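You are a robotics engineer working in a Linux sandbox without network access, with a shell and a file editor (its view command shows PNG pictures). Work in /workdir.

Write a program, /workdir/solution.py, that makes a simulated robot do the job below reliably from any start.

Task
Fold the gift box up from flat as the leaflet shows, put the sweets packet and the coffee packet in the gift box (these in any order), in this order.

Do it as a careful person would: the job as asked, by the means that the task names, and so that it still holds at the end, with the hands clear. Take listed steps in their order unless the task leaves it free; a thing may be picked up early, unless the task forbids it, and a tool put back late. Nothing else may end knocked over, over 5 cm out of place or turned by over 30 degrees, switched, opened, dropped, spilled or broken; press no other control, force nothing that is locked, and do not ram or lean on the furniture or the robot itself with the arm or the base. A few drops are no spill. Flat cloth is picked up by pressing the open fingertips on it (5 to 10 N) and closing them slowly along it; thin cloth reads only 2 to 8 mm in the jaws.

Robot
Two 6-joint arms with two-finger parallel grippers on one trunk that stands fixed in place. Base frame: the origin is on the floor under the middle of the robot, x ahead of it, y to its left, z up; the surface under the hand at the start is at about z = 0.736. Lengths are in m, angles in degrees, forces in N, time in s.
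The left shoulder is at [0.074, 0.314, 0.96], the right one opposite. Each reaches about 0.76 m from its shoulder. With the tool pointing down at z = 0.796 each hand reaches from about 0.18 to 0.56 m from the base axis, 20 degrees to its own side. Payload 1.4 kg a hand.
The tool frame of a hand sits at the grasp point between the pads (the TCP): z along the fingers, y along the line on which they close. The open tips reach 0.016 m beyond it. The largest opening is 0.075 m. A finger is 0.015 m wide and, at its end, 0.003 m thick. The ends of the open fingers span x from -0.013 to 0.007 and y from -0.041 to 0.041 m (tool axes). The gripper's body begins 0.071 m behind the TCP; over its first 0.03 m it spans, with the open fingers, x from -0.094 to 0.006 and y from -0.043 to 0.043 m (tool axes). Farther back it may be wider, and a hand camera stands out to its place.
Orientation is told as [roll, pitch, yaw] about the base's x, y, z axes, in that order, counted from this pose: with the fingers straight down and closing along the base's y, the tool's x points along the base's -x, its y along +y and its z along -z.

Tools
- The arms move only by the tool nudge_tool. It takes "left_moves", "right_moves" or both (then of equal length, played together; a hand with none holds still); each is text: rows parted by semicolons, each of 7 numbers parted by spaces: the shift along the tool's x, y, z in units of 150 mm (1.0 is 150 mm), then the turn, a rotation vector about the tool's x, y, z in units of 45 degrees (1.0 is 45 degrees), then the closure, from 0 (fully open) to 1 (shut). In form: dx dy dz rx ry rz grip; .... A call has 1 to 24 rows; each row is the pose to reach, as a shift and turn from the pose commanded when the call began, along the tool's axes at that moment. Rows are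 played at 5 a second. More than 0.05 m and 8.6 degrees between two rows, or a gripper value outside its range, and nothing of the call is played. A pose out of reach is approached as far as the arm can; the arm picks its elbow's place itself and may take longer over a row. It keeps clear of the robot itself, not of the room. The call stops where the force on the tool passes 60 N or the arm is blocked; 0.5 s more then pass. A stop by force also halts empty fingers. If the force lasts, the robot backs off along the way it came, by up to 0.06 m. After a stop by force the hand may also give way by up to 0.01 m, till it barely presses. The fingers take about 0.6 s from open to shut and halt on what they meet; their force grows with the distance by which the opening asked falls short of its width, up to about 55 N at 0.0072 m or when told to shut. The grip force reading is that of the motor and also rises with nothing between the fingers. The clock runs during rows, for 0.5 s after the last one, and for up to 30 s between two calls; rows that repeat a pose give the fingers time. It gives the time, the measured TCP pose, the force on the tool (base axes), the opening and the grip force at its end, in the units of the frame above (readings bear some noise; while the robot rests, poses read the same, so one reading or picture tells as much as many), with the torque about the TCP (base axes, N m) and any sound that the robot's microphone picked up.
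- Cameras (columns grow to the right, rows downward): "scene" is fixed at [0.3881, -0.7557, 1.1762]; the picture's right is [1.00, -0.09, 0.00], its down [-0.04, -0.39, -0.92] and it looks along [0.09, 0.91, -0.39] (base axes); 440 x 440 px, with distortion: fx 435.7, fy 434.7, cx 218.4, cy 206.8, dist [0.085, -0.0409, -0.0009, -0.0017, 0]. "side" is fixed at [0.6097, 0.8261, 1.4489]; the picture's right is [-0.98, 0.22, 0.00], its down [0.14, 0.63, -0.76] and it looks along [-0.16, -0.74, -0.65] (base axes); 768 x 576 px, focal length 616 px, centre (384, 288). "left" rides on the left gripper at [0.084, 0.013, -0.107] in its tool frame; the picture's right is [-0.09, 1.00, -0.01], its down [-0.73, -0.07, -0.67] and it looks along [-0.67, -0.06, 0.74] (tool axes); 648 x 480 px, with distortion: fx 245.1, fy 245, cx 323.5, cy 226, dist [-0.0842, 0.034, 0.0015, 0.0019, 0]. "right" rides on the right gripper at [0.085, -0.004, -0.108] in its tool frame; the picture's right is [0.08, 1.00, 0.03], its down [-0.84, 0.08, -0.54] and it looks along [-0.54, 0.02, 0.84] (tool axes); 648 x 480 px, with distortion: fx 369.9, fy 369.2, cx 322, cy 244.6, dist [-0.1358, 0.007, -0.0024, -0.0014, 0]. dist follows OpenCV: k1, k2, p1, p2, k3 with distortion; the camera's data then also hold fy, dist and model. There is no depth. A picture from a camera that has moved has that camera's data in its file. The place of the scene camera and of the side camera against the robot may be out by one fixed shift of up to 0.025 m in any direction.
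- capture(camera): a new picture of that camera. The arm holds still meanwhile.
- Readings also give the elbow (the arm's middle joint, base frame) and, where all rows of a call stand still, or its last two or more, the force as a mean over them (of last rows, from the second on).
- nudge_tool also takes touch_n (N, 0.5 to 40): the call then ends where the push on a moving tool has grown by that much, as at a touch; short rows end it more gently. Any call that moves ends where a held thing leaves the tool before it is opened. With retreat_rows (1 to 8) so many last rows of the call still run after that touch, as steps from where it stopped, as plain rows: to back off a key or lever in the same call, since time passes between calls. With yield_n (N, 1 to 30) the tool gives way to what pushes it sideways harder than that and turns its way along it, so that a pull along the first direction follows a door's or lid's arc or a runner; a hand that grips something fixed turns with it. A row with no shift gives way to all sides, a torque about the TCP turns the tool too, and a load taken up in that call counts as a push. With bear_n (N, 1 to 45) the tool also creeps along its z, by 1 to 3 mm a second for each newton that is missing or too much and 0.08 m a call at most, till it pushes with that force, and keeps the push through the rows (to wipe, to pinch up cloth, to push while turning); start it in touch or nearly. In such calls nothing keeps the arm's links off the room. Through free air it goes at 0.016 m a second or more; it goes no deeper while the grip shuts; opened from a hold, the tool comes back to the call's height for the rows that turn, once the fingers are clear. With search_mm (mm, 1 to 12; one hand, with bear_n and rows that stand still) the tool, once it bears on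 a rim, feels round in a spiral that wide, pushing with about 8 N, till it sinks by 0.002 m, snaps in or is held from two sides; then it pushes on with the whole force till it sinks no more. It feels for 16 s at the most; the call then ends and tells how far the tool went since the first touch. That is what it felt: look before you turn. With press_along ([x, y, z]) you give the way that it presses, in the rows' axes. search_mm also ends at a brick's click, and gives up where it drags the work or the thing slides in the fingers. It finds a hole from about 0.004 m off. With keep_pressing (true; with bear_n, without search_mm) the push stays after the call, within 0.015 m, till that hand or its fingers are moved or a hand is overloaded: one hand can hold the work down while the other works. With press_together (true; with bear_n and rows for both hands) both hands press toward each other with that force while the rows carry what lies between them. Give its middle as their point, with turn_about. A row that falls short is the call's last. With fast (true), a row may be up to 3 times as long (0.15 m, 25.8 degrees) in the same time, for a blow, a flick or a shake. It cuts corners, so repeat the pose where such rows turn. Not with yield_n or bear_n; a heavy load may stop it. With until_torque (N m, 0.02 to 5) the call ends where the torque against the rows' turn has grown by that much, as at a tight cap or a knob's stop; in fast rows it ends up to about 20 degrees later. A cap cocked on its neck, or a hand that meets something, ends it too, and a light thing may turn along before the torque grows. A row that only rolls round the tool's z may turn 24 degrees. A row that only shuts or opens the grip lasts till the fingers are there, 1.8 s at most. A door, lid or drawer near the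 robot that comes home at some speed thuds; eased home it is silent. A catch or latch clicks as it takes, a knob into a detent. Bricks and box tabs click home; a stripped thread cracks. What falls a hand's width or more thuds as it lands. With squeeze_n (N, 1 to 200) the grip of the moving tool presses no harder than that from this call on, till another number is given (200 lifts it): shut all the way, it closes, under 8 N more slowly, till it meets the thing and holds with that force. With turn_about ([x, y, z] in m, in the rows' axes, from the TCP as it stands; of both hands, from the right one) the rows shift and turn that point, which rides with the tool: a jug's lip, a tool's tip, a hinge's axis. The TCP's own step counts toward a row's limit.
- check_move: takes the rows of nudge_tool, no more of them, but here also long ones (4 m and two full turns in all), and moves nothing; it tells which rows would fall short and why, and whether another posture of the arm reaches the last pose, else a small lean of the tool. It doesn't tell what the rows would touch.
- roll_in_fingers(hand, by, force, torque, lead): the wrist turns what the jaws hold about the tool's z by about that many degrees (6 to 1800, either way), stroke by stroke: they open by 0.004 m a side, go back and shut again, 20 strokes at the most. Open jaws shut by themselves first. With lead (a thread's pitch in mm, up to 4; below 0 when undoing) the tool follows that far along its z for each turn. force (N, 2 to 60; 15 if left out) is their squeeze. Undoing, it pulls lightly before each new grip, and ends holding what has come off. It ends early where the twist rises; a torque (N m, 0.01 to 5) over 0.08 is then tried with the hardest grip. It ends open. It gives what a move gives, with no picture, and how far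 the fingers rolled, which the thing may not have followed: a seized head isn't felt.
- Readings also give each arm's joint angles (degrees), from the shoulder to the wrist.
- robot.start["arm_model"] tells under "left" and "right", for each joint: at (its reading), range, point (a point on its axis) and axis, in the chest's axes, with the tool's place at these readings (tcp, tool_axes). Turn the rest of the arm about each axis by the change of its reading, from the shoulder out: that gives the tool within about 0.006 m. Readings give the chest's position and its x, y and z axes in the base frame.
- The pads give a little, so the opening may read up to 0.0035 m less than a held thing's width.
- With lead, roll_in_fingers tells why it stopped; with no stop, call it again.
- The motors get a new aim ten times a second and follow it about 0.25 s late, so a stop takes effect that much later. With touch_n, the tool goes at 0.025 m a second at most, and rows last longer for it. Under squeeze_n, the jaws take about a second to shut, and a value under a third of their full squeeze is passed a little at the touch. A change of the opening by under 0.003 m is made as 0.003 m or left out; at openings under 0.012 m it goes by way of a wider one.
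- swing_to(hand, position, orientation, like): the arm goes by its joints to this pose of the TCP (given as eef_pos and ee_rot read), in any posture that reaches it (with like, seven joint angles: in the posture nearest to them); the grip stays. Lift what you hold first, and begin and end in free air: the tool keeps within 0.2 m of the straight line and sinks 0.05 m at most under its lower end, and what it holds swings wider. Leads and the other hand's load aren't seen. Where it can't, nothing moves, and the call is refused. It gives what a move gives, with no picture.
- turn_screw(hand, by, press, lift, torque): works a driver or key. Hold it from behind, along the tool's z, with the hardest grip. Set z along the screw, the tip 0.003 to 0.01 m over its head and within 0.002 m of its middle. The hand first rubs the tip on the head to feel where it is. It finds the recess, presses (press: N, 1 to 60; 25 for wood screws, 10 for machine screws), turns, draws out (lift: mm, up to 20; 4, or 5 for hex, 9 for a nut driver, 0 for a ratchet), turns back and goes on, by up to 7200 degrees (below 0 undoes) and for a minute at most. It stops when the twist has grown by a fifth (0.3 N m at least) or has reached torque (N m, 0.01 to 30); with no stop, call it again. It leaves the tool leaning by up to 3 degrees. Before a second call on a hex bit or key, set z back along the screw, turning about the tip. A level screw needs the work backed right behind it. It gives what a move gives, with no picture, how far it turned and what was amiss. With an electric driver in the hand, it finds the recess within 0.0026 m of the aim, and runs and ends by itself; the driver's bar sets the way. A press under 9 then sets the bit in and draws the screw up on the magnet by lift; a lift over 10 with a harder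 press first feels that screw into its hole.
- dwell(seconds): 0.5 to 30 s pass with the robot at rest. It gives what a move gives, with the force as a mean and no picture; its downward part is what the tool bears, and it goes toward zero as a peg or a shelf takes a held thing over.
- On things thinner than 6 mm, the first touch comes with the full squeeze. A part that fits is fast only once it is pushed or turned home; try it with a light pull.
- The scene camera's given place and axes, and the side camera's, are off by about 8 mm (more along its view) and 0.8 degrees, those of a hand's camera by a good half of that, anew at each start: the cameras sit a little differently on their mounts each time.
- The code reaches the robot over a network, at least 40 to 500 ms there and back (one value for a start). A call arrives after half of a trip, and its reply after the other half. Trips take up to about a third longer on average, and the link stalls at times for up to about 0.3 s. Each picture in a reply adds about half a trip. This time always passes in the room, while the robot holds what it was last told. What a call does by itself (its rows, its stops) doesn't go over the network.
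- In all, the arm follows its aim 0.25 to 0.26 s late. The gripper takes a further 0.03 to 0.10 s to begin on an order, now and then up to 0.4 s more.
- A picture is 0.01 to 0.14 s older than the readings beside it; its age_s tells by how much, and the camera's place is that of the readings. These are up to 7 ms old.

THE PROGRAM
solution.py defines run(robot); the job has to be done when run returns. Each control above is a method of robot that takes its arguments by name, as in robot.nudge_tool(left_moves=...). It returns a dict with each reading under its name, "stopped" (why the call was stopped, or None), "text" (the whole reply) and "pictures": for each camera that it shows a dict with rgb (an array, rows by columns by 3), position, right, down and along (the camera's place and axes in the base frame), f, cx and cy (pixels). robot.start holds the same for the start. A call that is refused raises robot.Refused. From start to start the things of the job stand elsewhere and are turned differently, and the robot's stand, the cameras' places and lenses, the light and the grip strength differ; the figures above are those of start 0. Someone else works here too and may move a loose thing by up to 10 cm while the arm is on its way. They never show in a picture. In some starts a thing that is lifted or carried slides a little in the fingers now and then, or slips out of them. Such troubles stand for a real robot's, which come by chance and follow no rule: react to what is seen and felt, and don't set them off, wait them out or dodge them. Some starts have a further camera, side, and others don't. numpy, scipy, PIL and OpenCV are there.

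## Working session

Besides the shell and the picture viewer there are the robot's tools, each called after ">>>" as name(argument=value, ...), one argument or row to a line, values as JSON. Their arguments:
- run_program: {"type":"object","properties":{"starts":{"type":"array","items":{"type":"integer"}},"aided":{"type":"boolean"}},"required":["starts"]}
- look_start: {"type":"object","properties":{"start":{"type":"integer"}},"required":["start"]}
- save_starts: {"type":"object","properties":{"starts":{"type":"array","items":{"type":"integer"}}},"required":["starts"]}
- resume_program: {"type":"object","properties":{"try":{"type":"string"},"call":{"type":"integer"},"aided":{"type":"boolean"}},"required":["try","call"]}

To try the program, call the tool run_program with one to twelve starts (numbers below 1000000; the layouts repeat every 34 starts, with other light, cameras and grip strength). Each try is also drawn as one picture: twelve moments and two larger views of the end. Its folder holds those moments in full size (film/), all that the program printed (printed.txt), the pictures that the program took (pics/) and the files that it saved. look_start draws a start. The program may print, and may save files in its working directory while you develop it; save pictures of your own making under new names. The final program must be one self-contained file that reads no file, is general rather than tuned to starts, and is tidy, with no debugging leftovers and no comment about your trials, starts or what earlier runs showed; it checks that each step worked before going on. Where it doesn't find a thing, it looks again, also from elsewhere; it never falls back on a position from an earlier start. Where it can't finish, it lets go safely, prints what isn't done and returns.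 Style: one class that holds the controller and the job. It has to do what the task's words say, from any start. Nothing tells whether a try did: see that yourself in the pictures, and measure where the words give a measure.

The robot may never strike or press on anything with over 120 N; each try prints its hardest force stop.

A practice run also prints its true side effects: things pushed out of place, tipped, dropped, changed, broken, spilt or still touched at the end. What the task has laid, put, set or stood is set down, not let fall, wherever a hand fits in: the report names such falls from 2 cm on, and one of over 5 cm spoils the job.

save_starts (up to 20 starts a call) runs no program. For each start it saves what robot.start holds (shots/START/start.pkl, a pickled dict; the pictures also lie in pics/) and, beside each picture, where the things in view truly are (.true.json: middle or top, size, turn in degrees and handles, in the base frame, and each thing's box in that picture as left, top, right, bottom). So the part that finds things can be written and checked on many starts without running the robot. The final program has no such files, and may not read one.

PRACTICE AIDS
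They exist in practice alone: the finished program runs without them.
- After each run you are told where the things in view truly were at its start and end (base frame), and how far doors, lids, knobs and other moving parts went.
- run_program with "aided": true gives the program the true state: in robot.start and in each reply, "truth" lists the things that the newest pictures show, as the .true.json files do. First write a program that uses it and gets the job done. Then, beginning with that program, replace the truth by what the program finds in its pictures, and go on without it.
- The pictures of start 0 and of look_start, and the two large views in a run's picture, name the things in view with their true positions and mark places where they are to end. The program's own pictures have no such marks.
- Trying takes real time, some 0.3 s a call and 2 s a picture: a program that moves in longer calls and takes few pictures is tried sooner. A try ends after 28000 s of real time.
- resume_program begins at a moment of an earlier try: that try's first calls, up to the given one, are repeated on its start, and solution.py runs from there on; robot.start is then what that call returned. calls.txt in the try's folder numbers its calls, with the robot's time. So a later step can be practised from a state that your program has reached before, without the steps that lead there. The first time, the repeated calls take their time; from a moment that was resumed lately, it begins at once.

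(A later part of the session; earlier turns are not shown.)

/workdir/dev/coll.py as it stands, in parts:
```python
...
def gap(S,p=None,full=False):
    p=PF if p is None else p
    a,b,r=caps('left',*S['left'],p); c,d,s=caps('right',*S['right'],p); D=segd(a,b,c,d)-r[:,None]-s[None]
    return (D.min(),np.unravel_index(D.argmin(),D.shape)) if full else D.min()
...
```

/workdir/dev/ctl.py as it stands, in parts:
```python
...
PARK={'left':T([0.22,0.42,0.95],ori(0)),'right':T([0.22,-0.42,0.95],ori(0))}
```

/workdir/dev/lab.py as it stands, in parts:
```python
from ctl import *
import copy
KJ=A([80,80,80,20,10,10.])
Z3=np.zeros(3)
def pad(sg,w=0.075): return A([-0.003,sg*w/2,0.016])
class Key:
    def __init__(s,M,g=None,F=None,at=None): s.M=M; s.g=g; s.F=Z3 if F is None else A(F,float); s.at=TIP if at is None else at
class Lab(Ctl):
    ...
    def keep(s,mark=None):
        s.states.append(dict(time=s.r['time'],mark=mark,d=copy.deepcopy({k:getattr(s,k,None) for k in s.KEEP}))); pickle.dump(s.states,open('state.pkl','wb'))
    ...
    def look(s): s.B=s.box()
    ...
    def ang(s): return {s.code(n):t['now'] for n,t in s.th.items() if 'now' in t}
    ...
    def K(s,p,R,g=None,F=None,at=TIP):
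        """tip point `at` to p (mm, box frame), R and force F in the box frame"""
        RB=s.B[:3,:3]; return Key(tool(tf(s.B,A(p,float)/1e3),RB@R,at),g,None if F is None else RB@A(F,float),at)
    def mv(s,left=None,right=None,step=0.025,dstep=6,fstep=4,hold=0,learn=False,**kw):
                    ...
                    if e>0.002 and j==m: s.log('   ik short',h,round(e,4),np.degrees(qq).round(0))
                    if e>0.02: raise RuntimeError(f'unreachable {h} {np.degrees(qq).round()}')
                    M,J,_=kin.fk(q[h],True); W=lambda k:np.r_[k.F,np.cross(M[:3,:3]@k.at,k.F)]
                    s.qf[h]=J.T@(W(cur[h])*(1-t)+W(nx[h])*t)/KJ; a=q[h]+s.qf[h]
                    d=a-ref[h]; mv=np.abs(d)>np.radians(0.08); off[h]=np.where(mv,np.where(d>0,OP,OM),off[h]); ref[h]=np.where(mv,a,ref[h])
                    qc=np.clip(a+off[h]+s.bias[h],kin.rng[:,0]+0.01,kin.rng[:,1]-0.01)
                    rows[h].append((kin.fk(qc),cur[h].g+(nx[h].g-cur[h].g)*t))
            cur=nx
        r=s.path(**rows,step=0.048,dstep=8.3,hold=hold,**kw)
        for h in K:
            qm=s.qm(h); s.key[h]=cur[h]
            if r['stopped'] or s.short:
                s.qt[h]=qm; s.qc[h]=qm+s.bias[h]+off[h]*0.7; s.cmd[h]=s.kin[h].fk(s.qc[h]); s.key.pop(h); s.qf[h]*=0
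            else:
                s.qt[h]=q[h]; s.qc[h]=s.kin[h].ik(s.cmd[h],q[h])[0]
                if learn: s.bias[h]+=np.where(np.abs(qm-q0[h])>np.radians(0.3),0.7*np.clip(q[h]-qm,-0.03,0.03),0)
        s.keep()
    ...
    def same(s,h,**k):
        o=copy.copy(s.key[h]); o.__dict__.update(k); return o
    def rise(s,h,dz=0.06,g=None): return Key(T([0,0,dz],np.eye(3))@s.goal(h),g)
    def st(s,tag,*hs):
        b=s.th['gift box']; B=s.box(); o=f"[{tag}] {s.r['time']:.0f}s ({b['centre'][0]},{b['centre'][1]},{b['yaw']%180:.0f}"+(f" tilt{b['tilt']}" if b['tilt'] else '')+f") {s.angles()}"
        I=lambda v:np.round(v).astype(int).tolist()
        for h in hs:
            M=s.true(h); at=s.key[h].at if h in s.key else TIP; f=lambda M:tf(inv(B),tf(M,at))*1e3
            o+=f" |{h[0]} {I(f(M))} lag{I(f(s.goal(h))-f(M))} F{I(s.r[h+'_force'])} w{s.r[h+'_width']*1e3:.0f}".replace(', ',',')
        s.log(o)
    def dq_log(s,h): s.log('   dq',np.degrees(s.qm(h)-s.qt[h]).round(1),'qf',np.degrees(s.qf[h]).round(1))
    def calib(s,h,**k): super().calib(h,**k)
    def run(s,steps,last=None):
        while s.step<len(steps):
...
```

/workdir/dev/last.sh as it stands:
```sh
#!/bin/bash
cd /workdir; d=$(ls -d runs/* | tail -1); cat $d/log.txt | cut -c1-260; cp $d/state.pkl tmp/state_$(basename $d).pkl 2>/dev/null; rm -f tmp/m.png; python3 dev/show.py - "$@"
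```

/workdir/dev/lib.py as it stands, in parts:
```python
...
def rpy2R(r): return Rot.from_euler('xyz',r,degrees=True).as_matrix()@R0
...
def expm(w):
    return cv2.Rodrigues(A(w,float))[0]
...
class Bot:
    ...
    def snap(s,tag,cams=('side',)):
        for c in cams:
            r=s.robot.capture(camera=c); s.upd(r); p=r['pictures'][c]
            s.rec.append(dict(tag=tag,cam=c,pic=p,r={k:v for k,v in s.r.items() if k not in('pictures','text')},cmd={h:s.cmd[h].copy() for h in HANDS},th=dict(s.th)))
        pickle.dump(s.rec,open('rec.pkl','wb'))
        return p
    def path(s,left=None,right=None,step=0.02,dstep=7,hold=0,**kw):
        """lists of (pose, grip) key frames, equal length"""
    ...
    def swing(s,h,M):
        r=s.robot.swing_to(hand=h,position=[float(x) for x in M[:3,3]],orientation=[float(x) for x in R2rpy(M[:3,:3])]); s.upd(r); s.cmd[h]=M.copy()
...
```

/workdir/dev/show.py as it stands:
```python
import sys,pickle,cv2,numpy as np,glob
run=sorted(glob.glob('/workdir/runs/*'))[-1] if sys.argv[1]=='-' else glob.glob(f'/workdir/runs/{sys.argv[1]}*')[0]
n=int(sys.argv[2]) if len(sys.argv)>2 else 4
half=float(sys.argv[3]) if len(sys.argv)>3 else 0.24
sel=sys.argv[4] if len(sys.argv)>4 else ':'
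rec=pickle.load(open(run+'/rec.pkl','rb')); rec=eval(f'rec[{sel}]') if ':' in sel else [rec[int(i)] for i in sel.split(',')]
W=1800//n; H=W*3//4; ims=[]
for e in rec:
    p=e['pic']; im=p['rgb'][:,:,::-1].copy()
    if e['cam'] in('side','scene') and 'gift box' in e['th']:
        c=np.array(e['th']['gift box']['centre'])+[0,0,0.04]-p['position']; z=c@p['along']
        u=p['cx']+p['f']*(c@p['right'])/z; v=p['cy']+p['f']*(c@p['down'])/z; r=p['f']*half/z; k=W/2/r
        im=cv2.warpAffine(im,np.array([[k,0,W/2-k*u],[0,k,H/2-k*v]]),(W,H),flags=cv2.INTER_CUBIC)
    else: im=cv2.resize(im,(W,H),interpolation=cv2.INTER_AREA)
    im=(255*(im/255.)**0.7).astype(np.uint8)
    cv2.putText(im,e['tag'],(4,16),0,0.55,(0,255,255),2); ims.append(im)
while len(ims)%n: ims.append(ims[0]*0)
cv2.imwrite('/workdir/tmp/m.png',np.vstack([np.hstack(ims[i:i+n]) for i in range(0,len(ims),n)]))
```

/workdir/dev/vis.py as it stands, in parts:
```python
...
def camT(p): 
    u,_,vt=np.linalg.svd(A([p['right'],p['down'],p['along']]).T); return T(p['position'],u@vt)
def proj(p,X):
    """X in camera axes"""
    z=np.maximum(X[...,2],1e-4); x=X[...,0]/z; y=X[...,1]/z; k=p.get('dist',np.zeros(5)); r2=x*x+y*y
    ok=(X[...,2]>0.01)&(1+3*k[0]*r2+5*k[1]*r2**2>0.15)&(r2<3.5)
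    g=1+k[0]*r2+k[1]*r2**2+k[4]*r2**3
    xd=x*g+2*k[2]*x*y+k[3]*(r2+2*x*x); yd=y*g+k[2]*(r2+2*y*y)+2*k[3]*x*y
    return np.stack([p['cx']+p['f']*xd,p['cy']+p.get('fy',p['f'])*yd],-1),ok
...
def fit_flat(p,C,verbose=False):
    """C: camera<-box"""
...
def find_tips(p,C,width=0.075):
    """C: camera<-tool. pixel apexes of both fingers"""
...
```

```bash
cd /workdir
python3 - <<'EOF'
s=open('dev/lab.py').read()
s=s.replace("import copy\n","import copy\nfrom coll import gap\nfrom scipy.optimize import least_squares\nRy=lambda a:rot([0,1,0],a); Rx=lambda a:rot([1,0,0],a); Rz=lambda a:rot([0,0,1],a)\nSG={'left':1,'right':-1}\n",1)
s=s.replace("        r=s.path(**rows,","""        G=[gap({h:((rows[h][i][0],rows[h][i][1],q[h]) if h in K else (s.cmd[h],s.grip[h],s.qc[h])) for h in HANDS},full=True) for i in (-1,)]
        if G[0][0]<0.015: s.log('   gap',round(G[0][0]*1e3),[int(i) for i in G[0][1]])
        r=s.path(**rows,""")
s=s.replace("    def calib(s,h,**k): super().calib(h,**k)\n","""    def calib(s,h):
        sg=SG[h]; S0=s.robot.start; X0=inv(T(S0[h+'_eef_pos'],rpy2R(S0[h+'_ee_rot'])))@camT(S0['pictures'][h]); V=[]; kin=s.kin[h]; se=lambda x:T(x[:3],expm(x[3:]))
        for p,R in(((-20,sg*30,120),ori(0)),((-60,sg*20,70),ori(-sg*90,20)),((40,sg*70,100),ori(-sg*80,5)),((-40,sg*130,60),Rx(-sg*30)@ori(0)),((-30,sg*60,90),ori(sg*30,5))):
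            s.mv(**{h:s.K(p,R)},step=0.04,dstep=8,hold=3); p=s.snap('v',[h]); s.rec.pop(); o=fit_flat(p,inv(camT(p))@s.B)
            if o is not None: V.append((kin.ik(camT(p)@inv(X0),s.q(h))[0],o[0],find_tips(p,inv(X0)),p))
        def err(x,v): Mt=s.B@inv(v[1])@inv(X0@se(x[6:])); Mm=kin.fk(v[0]+x[:6]); return np.r_[tf(Mt,TIP)-tf(Mm,TIP),rv(Mt[:3,:3]@Mm[:3,:3].T)]
        def res(x):
            o=[x/([.035]*6+[.004]*3+[.008]*3)]
            for v in V:
                o.append(err(x,v)/([.0015]*3+[.007]*3))
                if v[2] is not None: o.append((proj(v[3],tf(inv(X0@se(x[6:])),A([APEX*[1,-1,1],APEX])))[0]-v[2]).ravel()/3)
            return np.concatenate(o)
        x=least_squares(res,np.zeros(12),loss='soft_l1').x; s.dq[h]=x[:6]; s.X[h]=X0@se(x[6:])
        s.log('cal',h,np.degrees(x[:6]).round(1),(x[6:9]*1e3).round(1),'res',[round(np.linalg.norm(err(x,v)[:3])*1e3,1) for v in V]); s.keep()
""")
open('dev/lab.py','w').write(s)
EOF
cat > dev/steps.py <<'EOF'
from lab import *
def cal(b):
    b.swing('right',PARK['right']); b.calib('left'); b.swing('left',T([0.3,0.38,0.9],ori(0))); b.calib('right'); b.snap('',['scene']); b.rec.pop()
def drag(b):
    R=ori(0)
    b.mv(right=b.K((0,0,15),R),learn=True); b.mv(right=b.K((0,0,3),R,F=(0,0,-8)),step=0.006)
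    b.B[:2,3]=0.39,0; b.mv(right=b.K((0,0,3),R,F=(0,3,-8)),step=0.01); b.mv(right=[b.K((0,0,3),R),b.K((0,0,60),R)]); b.st('dragged')
def crack(b,sx):
    b.look(); R=ori(90); f=pad(-sx); y=-20-40*(sx>0)
    b.mv(right=[b.K((sx*131,y,40),R,0,at=f)]); b.mv(right=b.K((sx*130,y,10),R,at=f),step=0.01,learn=True)
    b.mv(right=b.K((sx*92.5,y,1.5),R,F=(0,0,-20)),step=0.006); b.st('down','right')
    b.mv(right=b.same('right',g=0.2),hold=5,squeeze_n=10); w=b.r['right_width']; b.st('sq','right')
    b.mv(right=[b.K((sx*(126-w*1e3),y,3),Ry(-sx*a)@R,F=(0,0,-20),at=pad(sx,w)) for a in range(2,24,2)],hold=15); b.st('roll','right')
    b.mv(right=b.same('right',g=0),hold=2); b.mv(right=b.rise('right',0.04)); b.st('rel')
def cracks(b):
    crack(b,-1); crack(b,1)
def pin(b,h,x,y,R=ori(0),at=TIP,g=0):
    b.mv(**{h:[b.K((x,y,100),R,g,at=at),b.K((x,y,15),R,at=at)]},learn=True); b.mv(**{h:b.K((x,y,3),R,F=(0,0,-15),at=at)},step=0.006); b.st('pin',h)
def sweep(b,sx):
    b.look(); R=ori(90,25); f=pad(-sx); y=-45; a0=b.ang()['NF'[sx>0]]; d=58.5*np.sin(np.radians(a0))
    b.mv(right=[b.K((sx*135,y,80),R,0,at=f),b.K((sx*133,y,10),R,at=f)],learn=True)
    ks=[b.K((sx*128,y,0),R,at=f)]+[b.K((sx*(66.5+58.5*np.cos(t)),y,58.5*np.sin(t)-d-2),R,F=(-sx*4,0,0),at=f) for t in np.radians(np.linspace(a0,55,7))]
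    b.mv(right=ks,step=0.005); b.st('55','right')
    b.mv(right=b.K((sx*53,y,40),R,F=(-sx*6,0,0),at=f),step=0.005,hold=20); b.st('110','right'); b.snap('wall',['scene'])
    b.mv(right=[b.K((sx*120,y,35),R,at=f),b.K((sx*120,y,90),R,at=f)],step=0.012); b.st('rel')
def walls(b):
    b.mv(right=b.K((90,-60,70),ori(90,25)))
    pin(b,'left',-10,110); sweep(b,1); sweep(b,-1); b.snap('walls',['side'])
STEPS=[cal,drag,cracks,walls]
EOF
cat > solution.py <<'EOF'
import sys; sys.path.insert(0,'/workdir/dev')
from steps import *
def run(robot):
    Lab(robot).run(STEPS)
EOF
```

```text
(no output)
```

>>> run_program(
  starts=[4],
  aided=true,
)

```text
start 4: the program ran to its end; ended at 118 s after 59 calls; force stops 0; side effects: giftbox is still touched; giftbox left side is still touched; picture: runs/020_start4/film.png
truly, at the start (base frame, m): gift box middle [0.407, -0.094, 0.732], turned -87.0 degrees; sweets packet middle [0.253, 0.223, 0.745], turned -95.0 degrees; gift box inside top [0.411, -0.094, 0.734], turned -87.0 degrees; coffee packet middle [0.424, -0.394, 0.749], turned 28.0 degrees; gift box left front ear middle [0.306, 0.036, 0.732], turned to 0.0 degrees (shut 90.0, open 0.0); gift box left outer wall middle [0.4, 0.044, 0.732], turned to 0.0 degrees (shut 90.0, open 0.0); gift box left wall top middle [0.398, 0.076, 0.732], turned to 0.0 degrees (shut 90.0, open 0.0); gift box left inner wall middle [0.397, 0.108, 0.732], turned to 0.0 degrees (shut 90.0, open 0.0); gift box front wall middle [0.311, -0.099, 0.732], turned to 0.0 degrees (shut 90.0, open 0.0); gift box right front ear middle [0.319, -0.233, 0.732], turned to 0.0 degrees (shut 90.0, open 0.0); gift box right wall top middle [0.415, -0.263, 0.732], turned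 to 0.0 degrees (shut 90.0, open 0.0); gift box left back ear middle [0.494, 0.045, 0.732], turned to 0.0 degrees (shut 90.0, open 0.0); gift box right outer wall middle [0.414, -0.231, 0.732], turned to 0.0 degrees (shut 90.0, open 0.0); gift box right inner wall middle [0.417, -0.295, 0.732], turned to 0.0 degrees (shut 90.0, open 0.0); gift box back wall middle [0.502, -0.089, 0.732], turned to 0.0 degrees (shut 90.0, open 0.0); gift box right back ear middle [0.508, -0.224, 0.732], turned to 0.0 degrees (shut 90.0, open 0.0)
truly, at the end (base frame, m): gift box middle [0.383, -0.005, 0.732], turned -91.0 degrees; sweets packet middle [0.253, 0.223, 0.745], turned -95.0 degrees; gift box inside top [0.387, -0.005, 0.734], turned -91.0 degrees; coffee packet middle [0.424, -0.394, 0.749], turned 28.0 degrees; gift box left outer wall middle [0.385, 0.132, 0.732], turned to -0.0 degrees (shut 90.0, open 0.0); gift box left wall top middle [0.385, 0.165, 0.732], turned to 0.0 degrees (shut 90.0, open 0.0); gift box left front ear middle [0.291, 0.13, 0.734], turned to 0.0 degrees (shut 90.0, open 0.0); gift box left inner wall middle [0.385, 0.196, 0.732], turned to 0.0 degrees (shut 90.0, open 0.0); gift box front wall middle [0.288, -0.004, 0.735], turned to 4.6 degrees (shut 90.0, open 0.0); gift box left back ear middle [0.479, 0.128, 0.735], turned to 0.0 degrees (shut 90.0, open 0.0); gift box right front ear middle [0.288, -0.139, 0.734], turned to 0.0 degrees (shut 90.0, open 0.0); gift box right outer wall middle [0.382, -0.143, 0.732], turned to 0.0 degrees (shut 90.0, open 0.0); gift box back wall middle [0.479, -0.006, 0.735], turned to 5.4 degrees (shut 90.0, open 0.0); gift box right wall top middle [0.382, -0.175, 0.732], turned to -0.0 degrees (shut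 90.0, open 0.0); gift box right inner wall middle [0.381, -0.207, 0.732], turned to -0.0 degrees (shut 90.0, open 0.0); gift box right back ear middle [0.476, -0.141, 0.735], turned to 0.0 degrees (shut 90.0, open 0.0)
truly, parts that move: gift box left front ear turns from 90 (shut) to 0 (open) degrees: 0 at the start, 0 to 0 on the way, 0 at the end; gift box left outer wall turns from 90 (shut) to 0 (open) degrees: 0 at the start, 0 to 0.1 on the way, -0 at the end; gift box left wall top turns from 90 (shut) to 0 (open) degrees: 0 at the start, 0 to 0 on the way, 0 at the end; gift box left inner wall turns from 90 (shut) to 0 (open) degrees: 0 at the start, 0 to 0 on the way, 0 at the end; gift box front wall turns from 90 (shut) to 0 (open) degrees: 0 at the start, 0 to 4.6 on the way, 4.6 at the end; gift box right front ear turns from 90 (shut) to 0 (open) degrees: 0 at the start, 0 to 0 on the way, 0 at the end; gift box right wall top turns from 90 (shut) to 0 (open) degrees: 0 at the start, 0 to 0 on the way, -0 at the end; gift box left back ear turns from 90 (shut) to 0 (open) degrees: 0 at the start, 0 to 0 on the way, 0 at the end
```

```bash
cd /workdir; dev/last.sh 4 0.22
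```

```text
== 0 cal
cal left [-0.8  1.1 -1.1  2.5  0.6  1.1] [ 4.9  7.  -0.8] res [np.float64(2.7), np.float64(5.4), np.float64(2.2), np.float64(0.7), np.float64(3.4)]
cal right [-0.2  0.5 -1.   1.3  0.5 -0.3] [ 2.1  2.3 -7.9] res [np.float64(2.3), np.float64(3.2), np.float64(1.6), np.float64(1.9), np.float64(1.4)]
== 1 drag
[dragged] 43s (0.394,-0.004,93) W[0,0] L[0,0|0,0,0] R[0,0|0,0,0]
== 2 cracks
[down] 50s (0.394,-0.004,93) W[0,0] L[0,0|0,0,0] R[0,0|0,0,0] |r [-96,-21,2] lag[4,1,-1] F[-2,-1,23] w75
[sq] 52s (0.394,-0.004,93) W[0,0] L[0,0|0,0,0] R[0,0|0,0,0] |r [-93,-22,2] lag[0,2,-1] F[-6,-2,23] w69
[roll] 58s (0.393,-0.004,93) W[4,0] L[0,0|0,0,0] R[0,0|0,-0,-0] |r [-54,-23,1] lag[-2,3,2] F[0,-1,18] w59
[rel] 61s (0.393,-0.004,93) W[4,0] L[0,0|0,0,0] R[0,0|0,-0,-0]
[down] 66s (0.393,-0.004,93) W[4,0] L[0,0|0,0,0] R[0,0|0,-0,-0] |r [89,-58,0] lag[4,-2,2] F[-1,-1,24] w74
[sq] 68s (0.393,-0.004,93) W[4,-0] L[0,0|0,0,0] R[0,0|0,-0,-0] |r [87,-61,-1] lag[5,1,2] F[-6,-3,22] w68
[roll] 75s (0.392,-0.004,93) W[4,4] L[0,0|0,0,0] R[0,0|0,-0,-0] |r [52,-58,1] lag[8,-2,2] F[2,2,19] w58
[rel] 78s (0.39,-0.006,93) W[4,4] L[0,0|0,-0,-0] R[0,0|0,-0,-0]
== 3 walls
[pin] 85s (0.39,-0.006,93) W[4,4] L[0,0|0,-0,-0] R[0,0|0,-0,-0] |l [-13,117,-1] lag[3,-7,4] F[0,-1,16] w75
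[55] 90s (0.38,-0.007,88) W[4,5] L[0,0|-0,0,0] R[0,0|0,-0,-0] |r [105,-34,27] lag[8,-1,15] F[6,3,-3] w75
[110] 98s (0.38,-0.007,88) W[4,5] L[0,0|-0,0,0] R[0,0|0,-0,-0] |r [31,-41,20] lag[35,1,20] F[7,2,-2] w75
[rel] 100s (0.38,-0.007,88) W[4,5] L[0,0|-0,0,0] R[0,0|0,-0,-0]
[55] 107s (0.383,-0.005,89) W[5,5] L[0,0|-0,0,0] R[0,0|0,-0,-0] |r [-78,-36,45] lag[-26,-9,-3] F[-1,1,-4] w75
[110] 114s (0.383,-0.005,89) W[5,5] L[0,0|-0,0,0] R[0,0|0,-0,-0] |r [-17,-40,47] lag[-40,-7,-7] F[-7,-3,0] w75
[rel] 118s (0.383,-0.005,89) W[5,5] L[0,0|-0,0,0] R[0,0|0,-0,-0]
```

View /workdir/tmp/m.png

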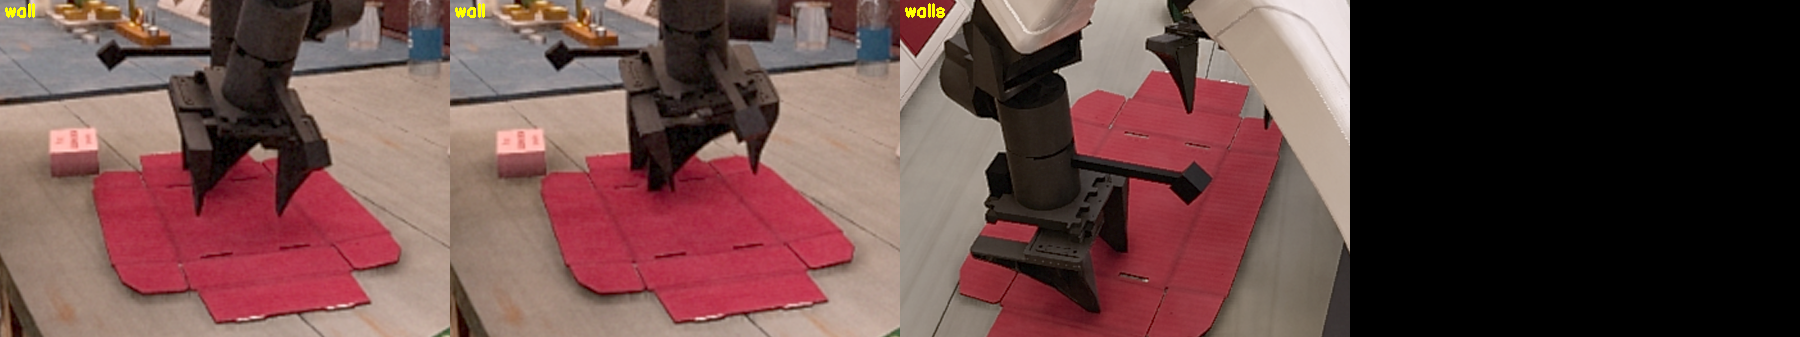

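```bash
cd /workdir; ls; ls dev runs
```

```text
dev
pics
runs
shots
solution.py
start0
tmp
dev:
__pycache__
coll.npy
coll.py
ctl.py
lab.py
last.sh
lib.py
res.py
show.py
steps.py
vis.py

runs:
003_start26
004_start4
005_start4
006_start4
007_start29
007_start4
008_start4
009_start4
010_start4
011_start4
012_start4
013_start4
014_start24
015_start24
016_start24
017_start24
018_start4
019_start29
020_start4
```

```bash
cd /workdir; cat dev/lib.py dev/ctl.py
```

```text
import numpy as np, cv2, json, pickle, os
from scipy.spatial.transform import Rotation as Rot
R0=np.diag([-1.,1,-1])
A=np.array
def rpy2R(r): return Rot.from_euler('xyz',r,degrees=True).as_matrix()@R0
def R2rpy(R): return Rot.from_matrix(R@R0).as_euler('xyz',degrees=True)
def rot(ax,deg):
    ax=A(ax,float); return Rot.from_rotvec(ax/np.linalg.norm(ax)*np.radians(deg)).as_matrix()
def T(p,R):
    M=np.eye(4); M[:3,:3]=R; M[:3,3]=p; return M
def inv(M): return T(-M[:3,:3].T@M[:3,3],M[:3,:3].T)
def rv(R): return Rot.from_matrix(R).as_rotvec()
def lerp(a,b,t): return T(a[:3,3]+(b[:3,3]-a[:3,3])*t, a[:3,:3]@Rot.from_rotvec(rv(a[:3,:3].T@b[:3,:3])*t).as_matrix())
def expm(w):
    return cv2.Rodrigues(A(w,float))[0]
class Kin:
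    def __init__(s,m,chest=(0,0,0.96)):
        k=[0,1,3,4,5,6]
        s.at=np.radians(A(m['at'])[k]); s.rng=np.radians(A(m['range'])[k]); s.pt=A(m['point'])[k]+A(chest); s.ax=A(m['axis'])[k]
        s.ax/=np.linalg.norm(s.ax,axis=1)[:,None]
        u,_,vt=np.linalg.svd(A(m['tool_axes']).T); s.T0=T(A(m['tcp'])+A(chest),u@vt)
    def fk(s,q,full=False):
        M=np.eye(4); P=[];X=[]
        for i in range(6):
            P.append(M[:3,:3]@s.pt[i]+M[:3,3]); X.append(M[:3,:3]@s.ax[i])
            R=expm(s.ax[i]*(q[i]-s.at[i])); M=M@T(s.pt[i]-R@s.pt[i],R)
        M=M@s.T0
        if not full: return M
        P=A(P);X=A(X)
        return M,np.vstack([np.cross(X,M[:3,3]-P).T,X.T]),P
    def ik(s,M,q=None,it=30,margin=0.0):
        lo,hi=s.rng[:,0]+margin,s.rng[:,1]-margin; lo=lo.copy(); lo[2]=max(lo[2],0.25*(margin>0))
        q=np.clip(s.at if q is None else q,lo,hi); W=A([1,1,1,.05,.05,.05])
        for _ in range(it):
            C,J,_=s.fk(q,True)
            e=np.r_[M[:3,3]-C[:3,3],rv(M[:3,:3]@C[:3,:3].T)]*W; J=J*W[:,None]
            if np.linalg.norm(e)<1e-5: break
            free=np.ones(6,bool)
            for _ in range(3):
                Jf=J*free; d=np.linalg.solve(Jf.T@Jf+(2e-6+0.05*np.linalg.norm(e)**1.5)*np.eye(6),Jf.T@e)
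                bad=((q<=lo+1e-9)&(d<0))|((q>=hi-1e-9)&(d>0))
                if not (bad&free).any(): break
                free&=~bad
            if np.abs(d).max()<1e-5: break
            q=np.clip(q+d*min(1,0.4/np.abs(d).max()),lo,hi)
        return q,np.linalg.norm(e)
HANDS=('left','right')
class Bot:
    def __init__(s,robot,state=None):
        s.robot=robot; s.r=robot.start; s.f=open('log.txt','a'); s.n=0; s.tiles=[]; s.rec=[]
        s.cmd={h:s.meas(h) for h in HANDS}; s.grip={h:(0. if s.r[h+'_width']>0.07 else 1.) for h in HANDS}
        if 'arm_model' in s.r: s.kin={h:Kin(s.r['arm_model'][h],s.r['chest position']) for h in HANDS}
        s.th={}; s.upd(s.r)
    def log(s,*a): print(*a,file=s.f); s.f.flush()
    def upd(s,r):
        if 'left_eef_pos' in r: s.r=r
        for t in r.get('truth',[]): s.th[t['name'].replace('gift box ','')]=t
        for l in r['text'].split('\n'):
            if not l.startswith(('left_','right_','chest','time','left joints','right joints','taken','stops so far')): s.log('   !!',l[:300])
    def meas(s,h): return T(s.r[h+'_eef_pos'],rpy2R(s.r[h+'_ee_rot']))
    def q(s,h): return np.radians(A(s.r[h+'_joint angles'])[[0,1,3,4,5,6]])
    def box(s):
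        t=s.th['gift box']; y=t['yaw']
        y=(y+180)%180   # u to the left
        return T([t['centre'][0],t['centre'][1],t['foot_top_z'][0]],rot([0,0,1],y-90))
    def angles(s):
        ab=lambda n:''.join(w[0] for w in n.split()).upper()
        return ' '.join(f"{ab(n)}={t['now']:.0f}" for n,t in sorted(s.th.items()) if 'now' in t and abs(t['now'])>=1)
    def status(s,tag,hs=HANDS):
        b=s.th.get('gift box',{})
        s.log(f"[{tag}] t={s.r['time']} box",b.get('centre'),b.get('yaw'),b.get('tilt'),s.angles())
        for h in hs:
            M=s.meas(h); s.log('    ',h[0],'p',np.round(M[:3,3],4),'cmd-meas mm',np.round((s.cmd[h]-M)[:3,3]*1e3,1),'deg',np.round(np.degrees(rv(s.cmd[h][:3,:3]@M[:3,:3].T)),1),'F',s.r[h+'_force'],'w',s.r[h+'_width'])
    def snap(s,tag,cams=('side',)):
        for c in cams:
            r=s.robot.capture(camera=c); s.upd(r); p=r['pictures'][c]
            s.rec.append(dict(tag=tag,cam=c,pic=p,r={k:v for k,v in s.r.items() if k not in('pictures','text')},cmd={h:s.cmd[h].copy() for h in HANDS},th=dict(s.th)))
        pickle.dump(s.rec,open('rec.pkl','wb'))
        return p
    def path(s,left=None,right=None,step=0.02,dstep=7,hold=0,**kw):
        """lists of (pose, grip) key frames, equal length"""
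        K={h:k for h,k in zip(HANDS,(left,right)) if k is not None}
        n=max(len(k) for k in K.values()); rows={h:[] for h in K}; cur={h:(s.cmd[h],s.grip[h]) for h in K}
        for i in range(n):
            nx={}
            for h,k in K.items():
                e=k[min(i,len(k)-1)]
                nx[h]=e if isinstance(e,tuple) else (e,cur[h][1])
            m=max(max(np.linalg.norm((nx[h][0]-cur[h][0])[:3,3])/step,np.degrees(np.linalg.norm(rv(cur[h][0][:3,:3].T@nx[h][0][:3,:3])))/dstep) for h in K)
            m=max(1,int(np.ceil(m-1e-6)))
            for j in range(1,m+1):
                for h in K: rows[h].append((lerp(cur[h][0],nx[h][0],j/m),cur[h][1]+(nx[h][1]-cur[h][1])*j/m))
            cur=nx
        for h in K: rows[h]+=[rows[h][-1]]*hold
        N=len(next(iter(rows.values())))
        for i in range(0,N,24):
            a={}
            for h in K:
                I=inv(s.cmd[h]); t=[]
                for M,g in rows[h][i:i+24]:
                    D=I@M; t.append(' '.join(f'{x:.5f}' for x in [*(D[:3,3]/0.15),*(np.degrees(rv(D[:3,:3]))/45),min(1,max(0,g))]))
                a[h+'_moves']='; '.join(t)
            r=s.robot.nudge_tool(**a,**kw); s.upd(r)
            for h in K: s.cmd[h],s.grip[h]=rows[h][i:i+24][-1]
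            if r['stopped']:
                s.log('   STOP',r['stopped'])
                for h in K: s.cmd[h]=s.meas(h)
                return r
        return r
    def swing(s,h,M):
        r=s.robot.swing_to(hand=h,position=[float(x) for x in M[:3,3]],orientation=[float(x) for x in R2rpy(M[:3,:3])]); s.upd(r); s.cmd[h]=M.copy()
TIP=A([-0.003,0,0.016])
def tool(tip,R,off=TIP): return T(A(tip)-R@off,R)
def ori(yaw,pitch=0,roll=0):
    """yaw about vertical; pitch>0 points the fingers toward the body side (-x tool); roll about the tool's x"""
    return rot([0,0,1],yaw)@rot([0,1,0],-pitch)@rot([1,0,0],roll)@R0
from vis import *
OP=np.radians([0.42,1.0,0.95,1.3,1.22,1.0]); OM=np.radians([-0.42,-1.65,-1.05,-1.5,-1.25,-1.1])
AM=pickle.load(open('/workdir/shots/0/start.pkl','rb'))['arm_model']
class Ctl(Bot):
    """targets are true poses; corr[h] (joint offsets) turns read joints into true ones"""
    def __init__(s,robot):
        super().__init__(robot)
        s.kin={h:Kin(AM[h]) for h in HANDS}; s.dq={h:np.zeros(6) for h in HANDS}; s.X={}; s.bias={h:np.zeros(6) for h in HANDS}
        s.qc={h:s.qm(h) for h in HANDS}; s.qt={h:s.qm(h) for h in HANDS}; s.calls=0
        if 'arm_model' not in robot.start and os.path.exists('/workdir/tmp/state.pkl'):
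            S=pickle.load(open('/workdir/tmp/state.pkl','rb')); st=min(S,key=lambda e:abs(e['time']-s.r['time'])); s.log('resumed',st['time'],s.r['time']); s.__dict__.update(st['d'])
        s.states=[]
    def keep(s):
        import copy
        s.states.append(dict(time=s.r['time'],d=copy.deepcopy({k:getattr(s,k) for k in('cmd','grip','dq','X','bias','qc','qt','th')}))); pickle.dump(s.states,open('state.pkl','wb'))
    def qm(s,h): return s.kin[h].ik(s.meas(h),s.q(h))[0]
    def true(s,h): return s.kin[h].fk(s.qm(h)+s.dq[h])
    def goal(s,h): return s.kin[h].fk(s.qt[h]+s.dq[h])
    def go(s,left=None,right=None,step=0.025,dstep=6,hold=0,learn=False,**kw):
        K={h:(k if isinstance(k,list) else [k]) for h,k in zip(HANDS,(left,right)) if k is not None}
        n=max(len(k) for k in K.values()); rows={h:[] for h in K}; cur={h:(s.goal(h),s.grip[h]) for h in K}
        ref={h:s.qm(h) for h in K}; off={h:np.clip(s.qc[h]-ref[h]-s.bias[h],OM,OP) for h in K}; q={h:s.qt[h] for h in K}; q0=dict(ref)
        for i in range(n):
            nx={}
            for h,k in K.items():
                e=k[min(i,len(k)-1)]; nx[h]=e if isinstance(e,tuple) else (e,cur[h][1])
            m=max(max(np.linalg.norm((nx[h][0]-cur[h][0])[:3,3])/step,np.degrees(np.linalg.norm(rv(cur[h][0][:3,:3].T@nx[h][0][:3,:3])))/dstep) for h in K)
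            m=max(1,int(np.ceil(m-1e-6)))
            for j in range(1,m+1):
                for h in K:
                    kin=s.kin[h]; qq,e=kin.ik(lerp(cur[h][0],nx[h][0],j/m),q[h]+s.dq[h],margin=0.05); q[h]=qq-s.dq[h]
                    if e>0.002 and j==m: s.log('   ik short',h,round(e,4),np.degrees(qq).round(0))
                    if e>0.02: raise RuntimeError(f'unreachable {h} {np.degrees(qq).round()}')
                    d=q[h]-ref[h]; mv=np.abs(d)>np.radians(0.08); off[h]=np.where(mv,np.where(d>0,OP,OM),off[h]); ref[h]=np.where(mv,q[h],ref[h])
                    qc=np.clip(q[h]+off[h]+s.bias[h],kin.rng[:,0]+0.01,kin.rng[:,1]-0.01)
                    rows[h].append((kin.fk(qc),cur[h][1]+(nx[h][1]-cur[h][1])*j/m))
            cur=nx
        r=s.path(**rows,step=0.048,dstep=8.3,hold=hold,**kw)
        for h in K:
            qm=s.qm(h)
            if r['stopped'] or s.short:
                s.qt[h]=qm; s.qc[h]=qm+s.bias[h]+off[h]*0.7; s.cmd[h]=s.kin[h].fk(s.qc[h])
            else:
                s.qt[h]=q[h]; s.qc[h]=s.kin[h].ik(s.cmd[h],q[h])[0]
                if learn: s.bias[h]+=np.where(np.abs(qm-q0[h])>np.radians(0.3),0.7*np.clip(q[h]-qm,-0.03,0.03),0)
        s.keep()
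        return r
    def path(s,*a,**k):
        s.short=False; return super().path(*a,**k)
    def upd(s,r):
        if 'out of reach' in r['text']: s.short=True
        super().upd(r)
    def swing(s,h,M):
        q,e=s.kin[h].ik(M,s.q(h)); q=q-s.dq[h]; super().swing(h,s.kin[h].fk(q)); s.qt[h]=q; s.qc[h]=q.copy(); s.bias[h]*=0; s.keep()
    def calib(s,h,B=None,tips=False):
        """joint offsets from one picture of the flat blank at true pose B"""
        p=s.snap('cal',[h]); s.rec.pop(); B=s.box() if B is None else B
        if h not in s.X or tips:
            X=inv(s.meas(h))@camT(p); u=find_tips(p,inv(X))
            if u is not None: d=tips3d(p,inv(X),u).mean(0)-APEX*[1,0,1]; X[:3,3]-=d; s.log('tips',h,(d*1e3).round(1))
            else: s.log('no tips',h)
            s.X[h]=X
        o=fit_flat(p,inv(s.true(h)@s.X[h])@B)
        if o is None: s.log('nofit'); return
        Mt=B@inv(o[0])@inv(s.X[h]); qm=s.qm(h); old=s.true(h); s.dq[h]=s.kin[h].ik(Mt,qm)[0]-qm
        s.log('cal',h,f'res {o[1]:.2f} n {o[2]}','dq',np.degrees(s.dq[h]).round(1),'chg',((Mt-old)[:3,3]*1e3).round(1)); s.keep()
    def box(s):
        th=s.th; t=th['gift box']; y=t['yaw']%180
        for a,c in(('left inner wall','right inner wall'),('left outer wall','right outer wall')):
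            if a in th and c in th and t['tilt']==0:
                d=A(th[a]['pivot'])-th[c]['pivot']; y2=np.degrees(np.arctan2(d[1],d[0]))%180
                if abs(y2-y)<0.8: y=y2; break
        return T([t['centre'][0],t['centre'][1],(t['foot_top_z'][0]+t['centre'][2]-0.0015)/2],rot([0,0,1],y-90))
    def st(s,tag,hs=(),off=TIP):
        b=s.th['gift box']; B=s.box(); o=f"[{tag}] t={s.r['time']} {b['centre']} {b['yaw']:.0f} tilt{b['tilt']} {s.angles()}"
        for h in hs:
            M=s.true(h); f=lambda M:(tf(inv(B),tf(M,off))*1e3).round(1)
            o+=f" |{h[0]} tip{f(M)} lag{(f(s.goal(h))-f(M)).round(0)} F{np.round(s.r[h+'_force']).astype(int)} w{s.r[h+'_width']*1e3:.0f}"
        s.log(o)
PARK={'left':T([0.22,0.42,0.95],ori(0)),'right':T([0.22,-0.42,0.95],ori(0))}
```

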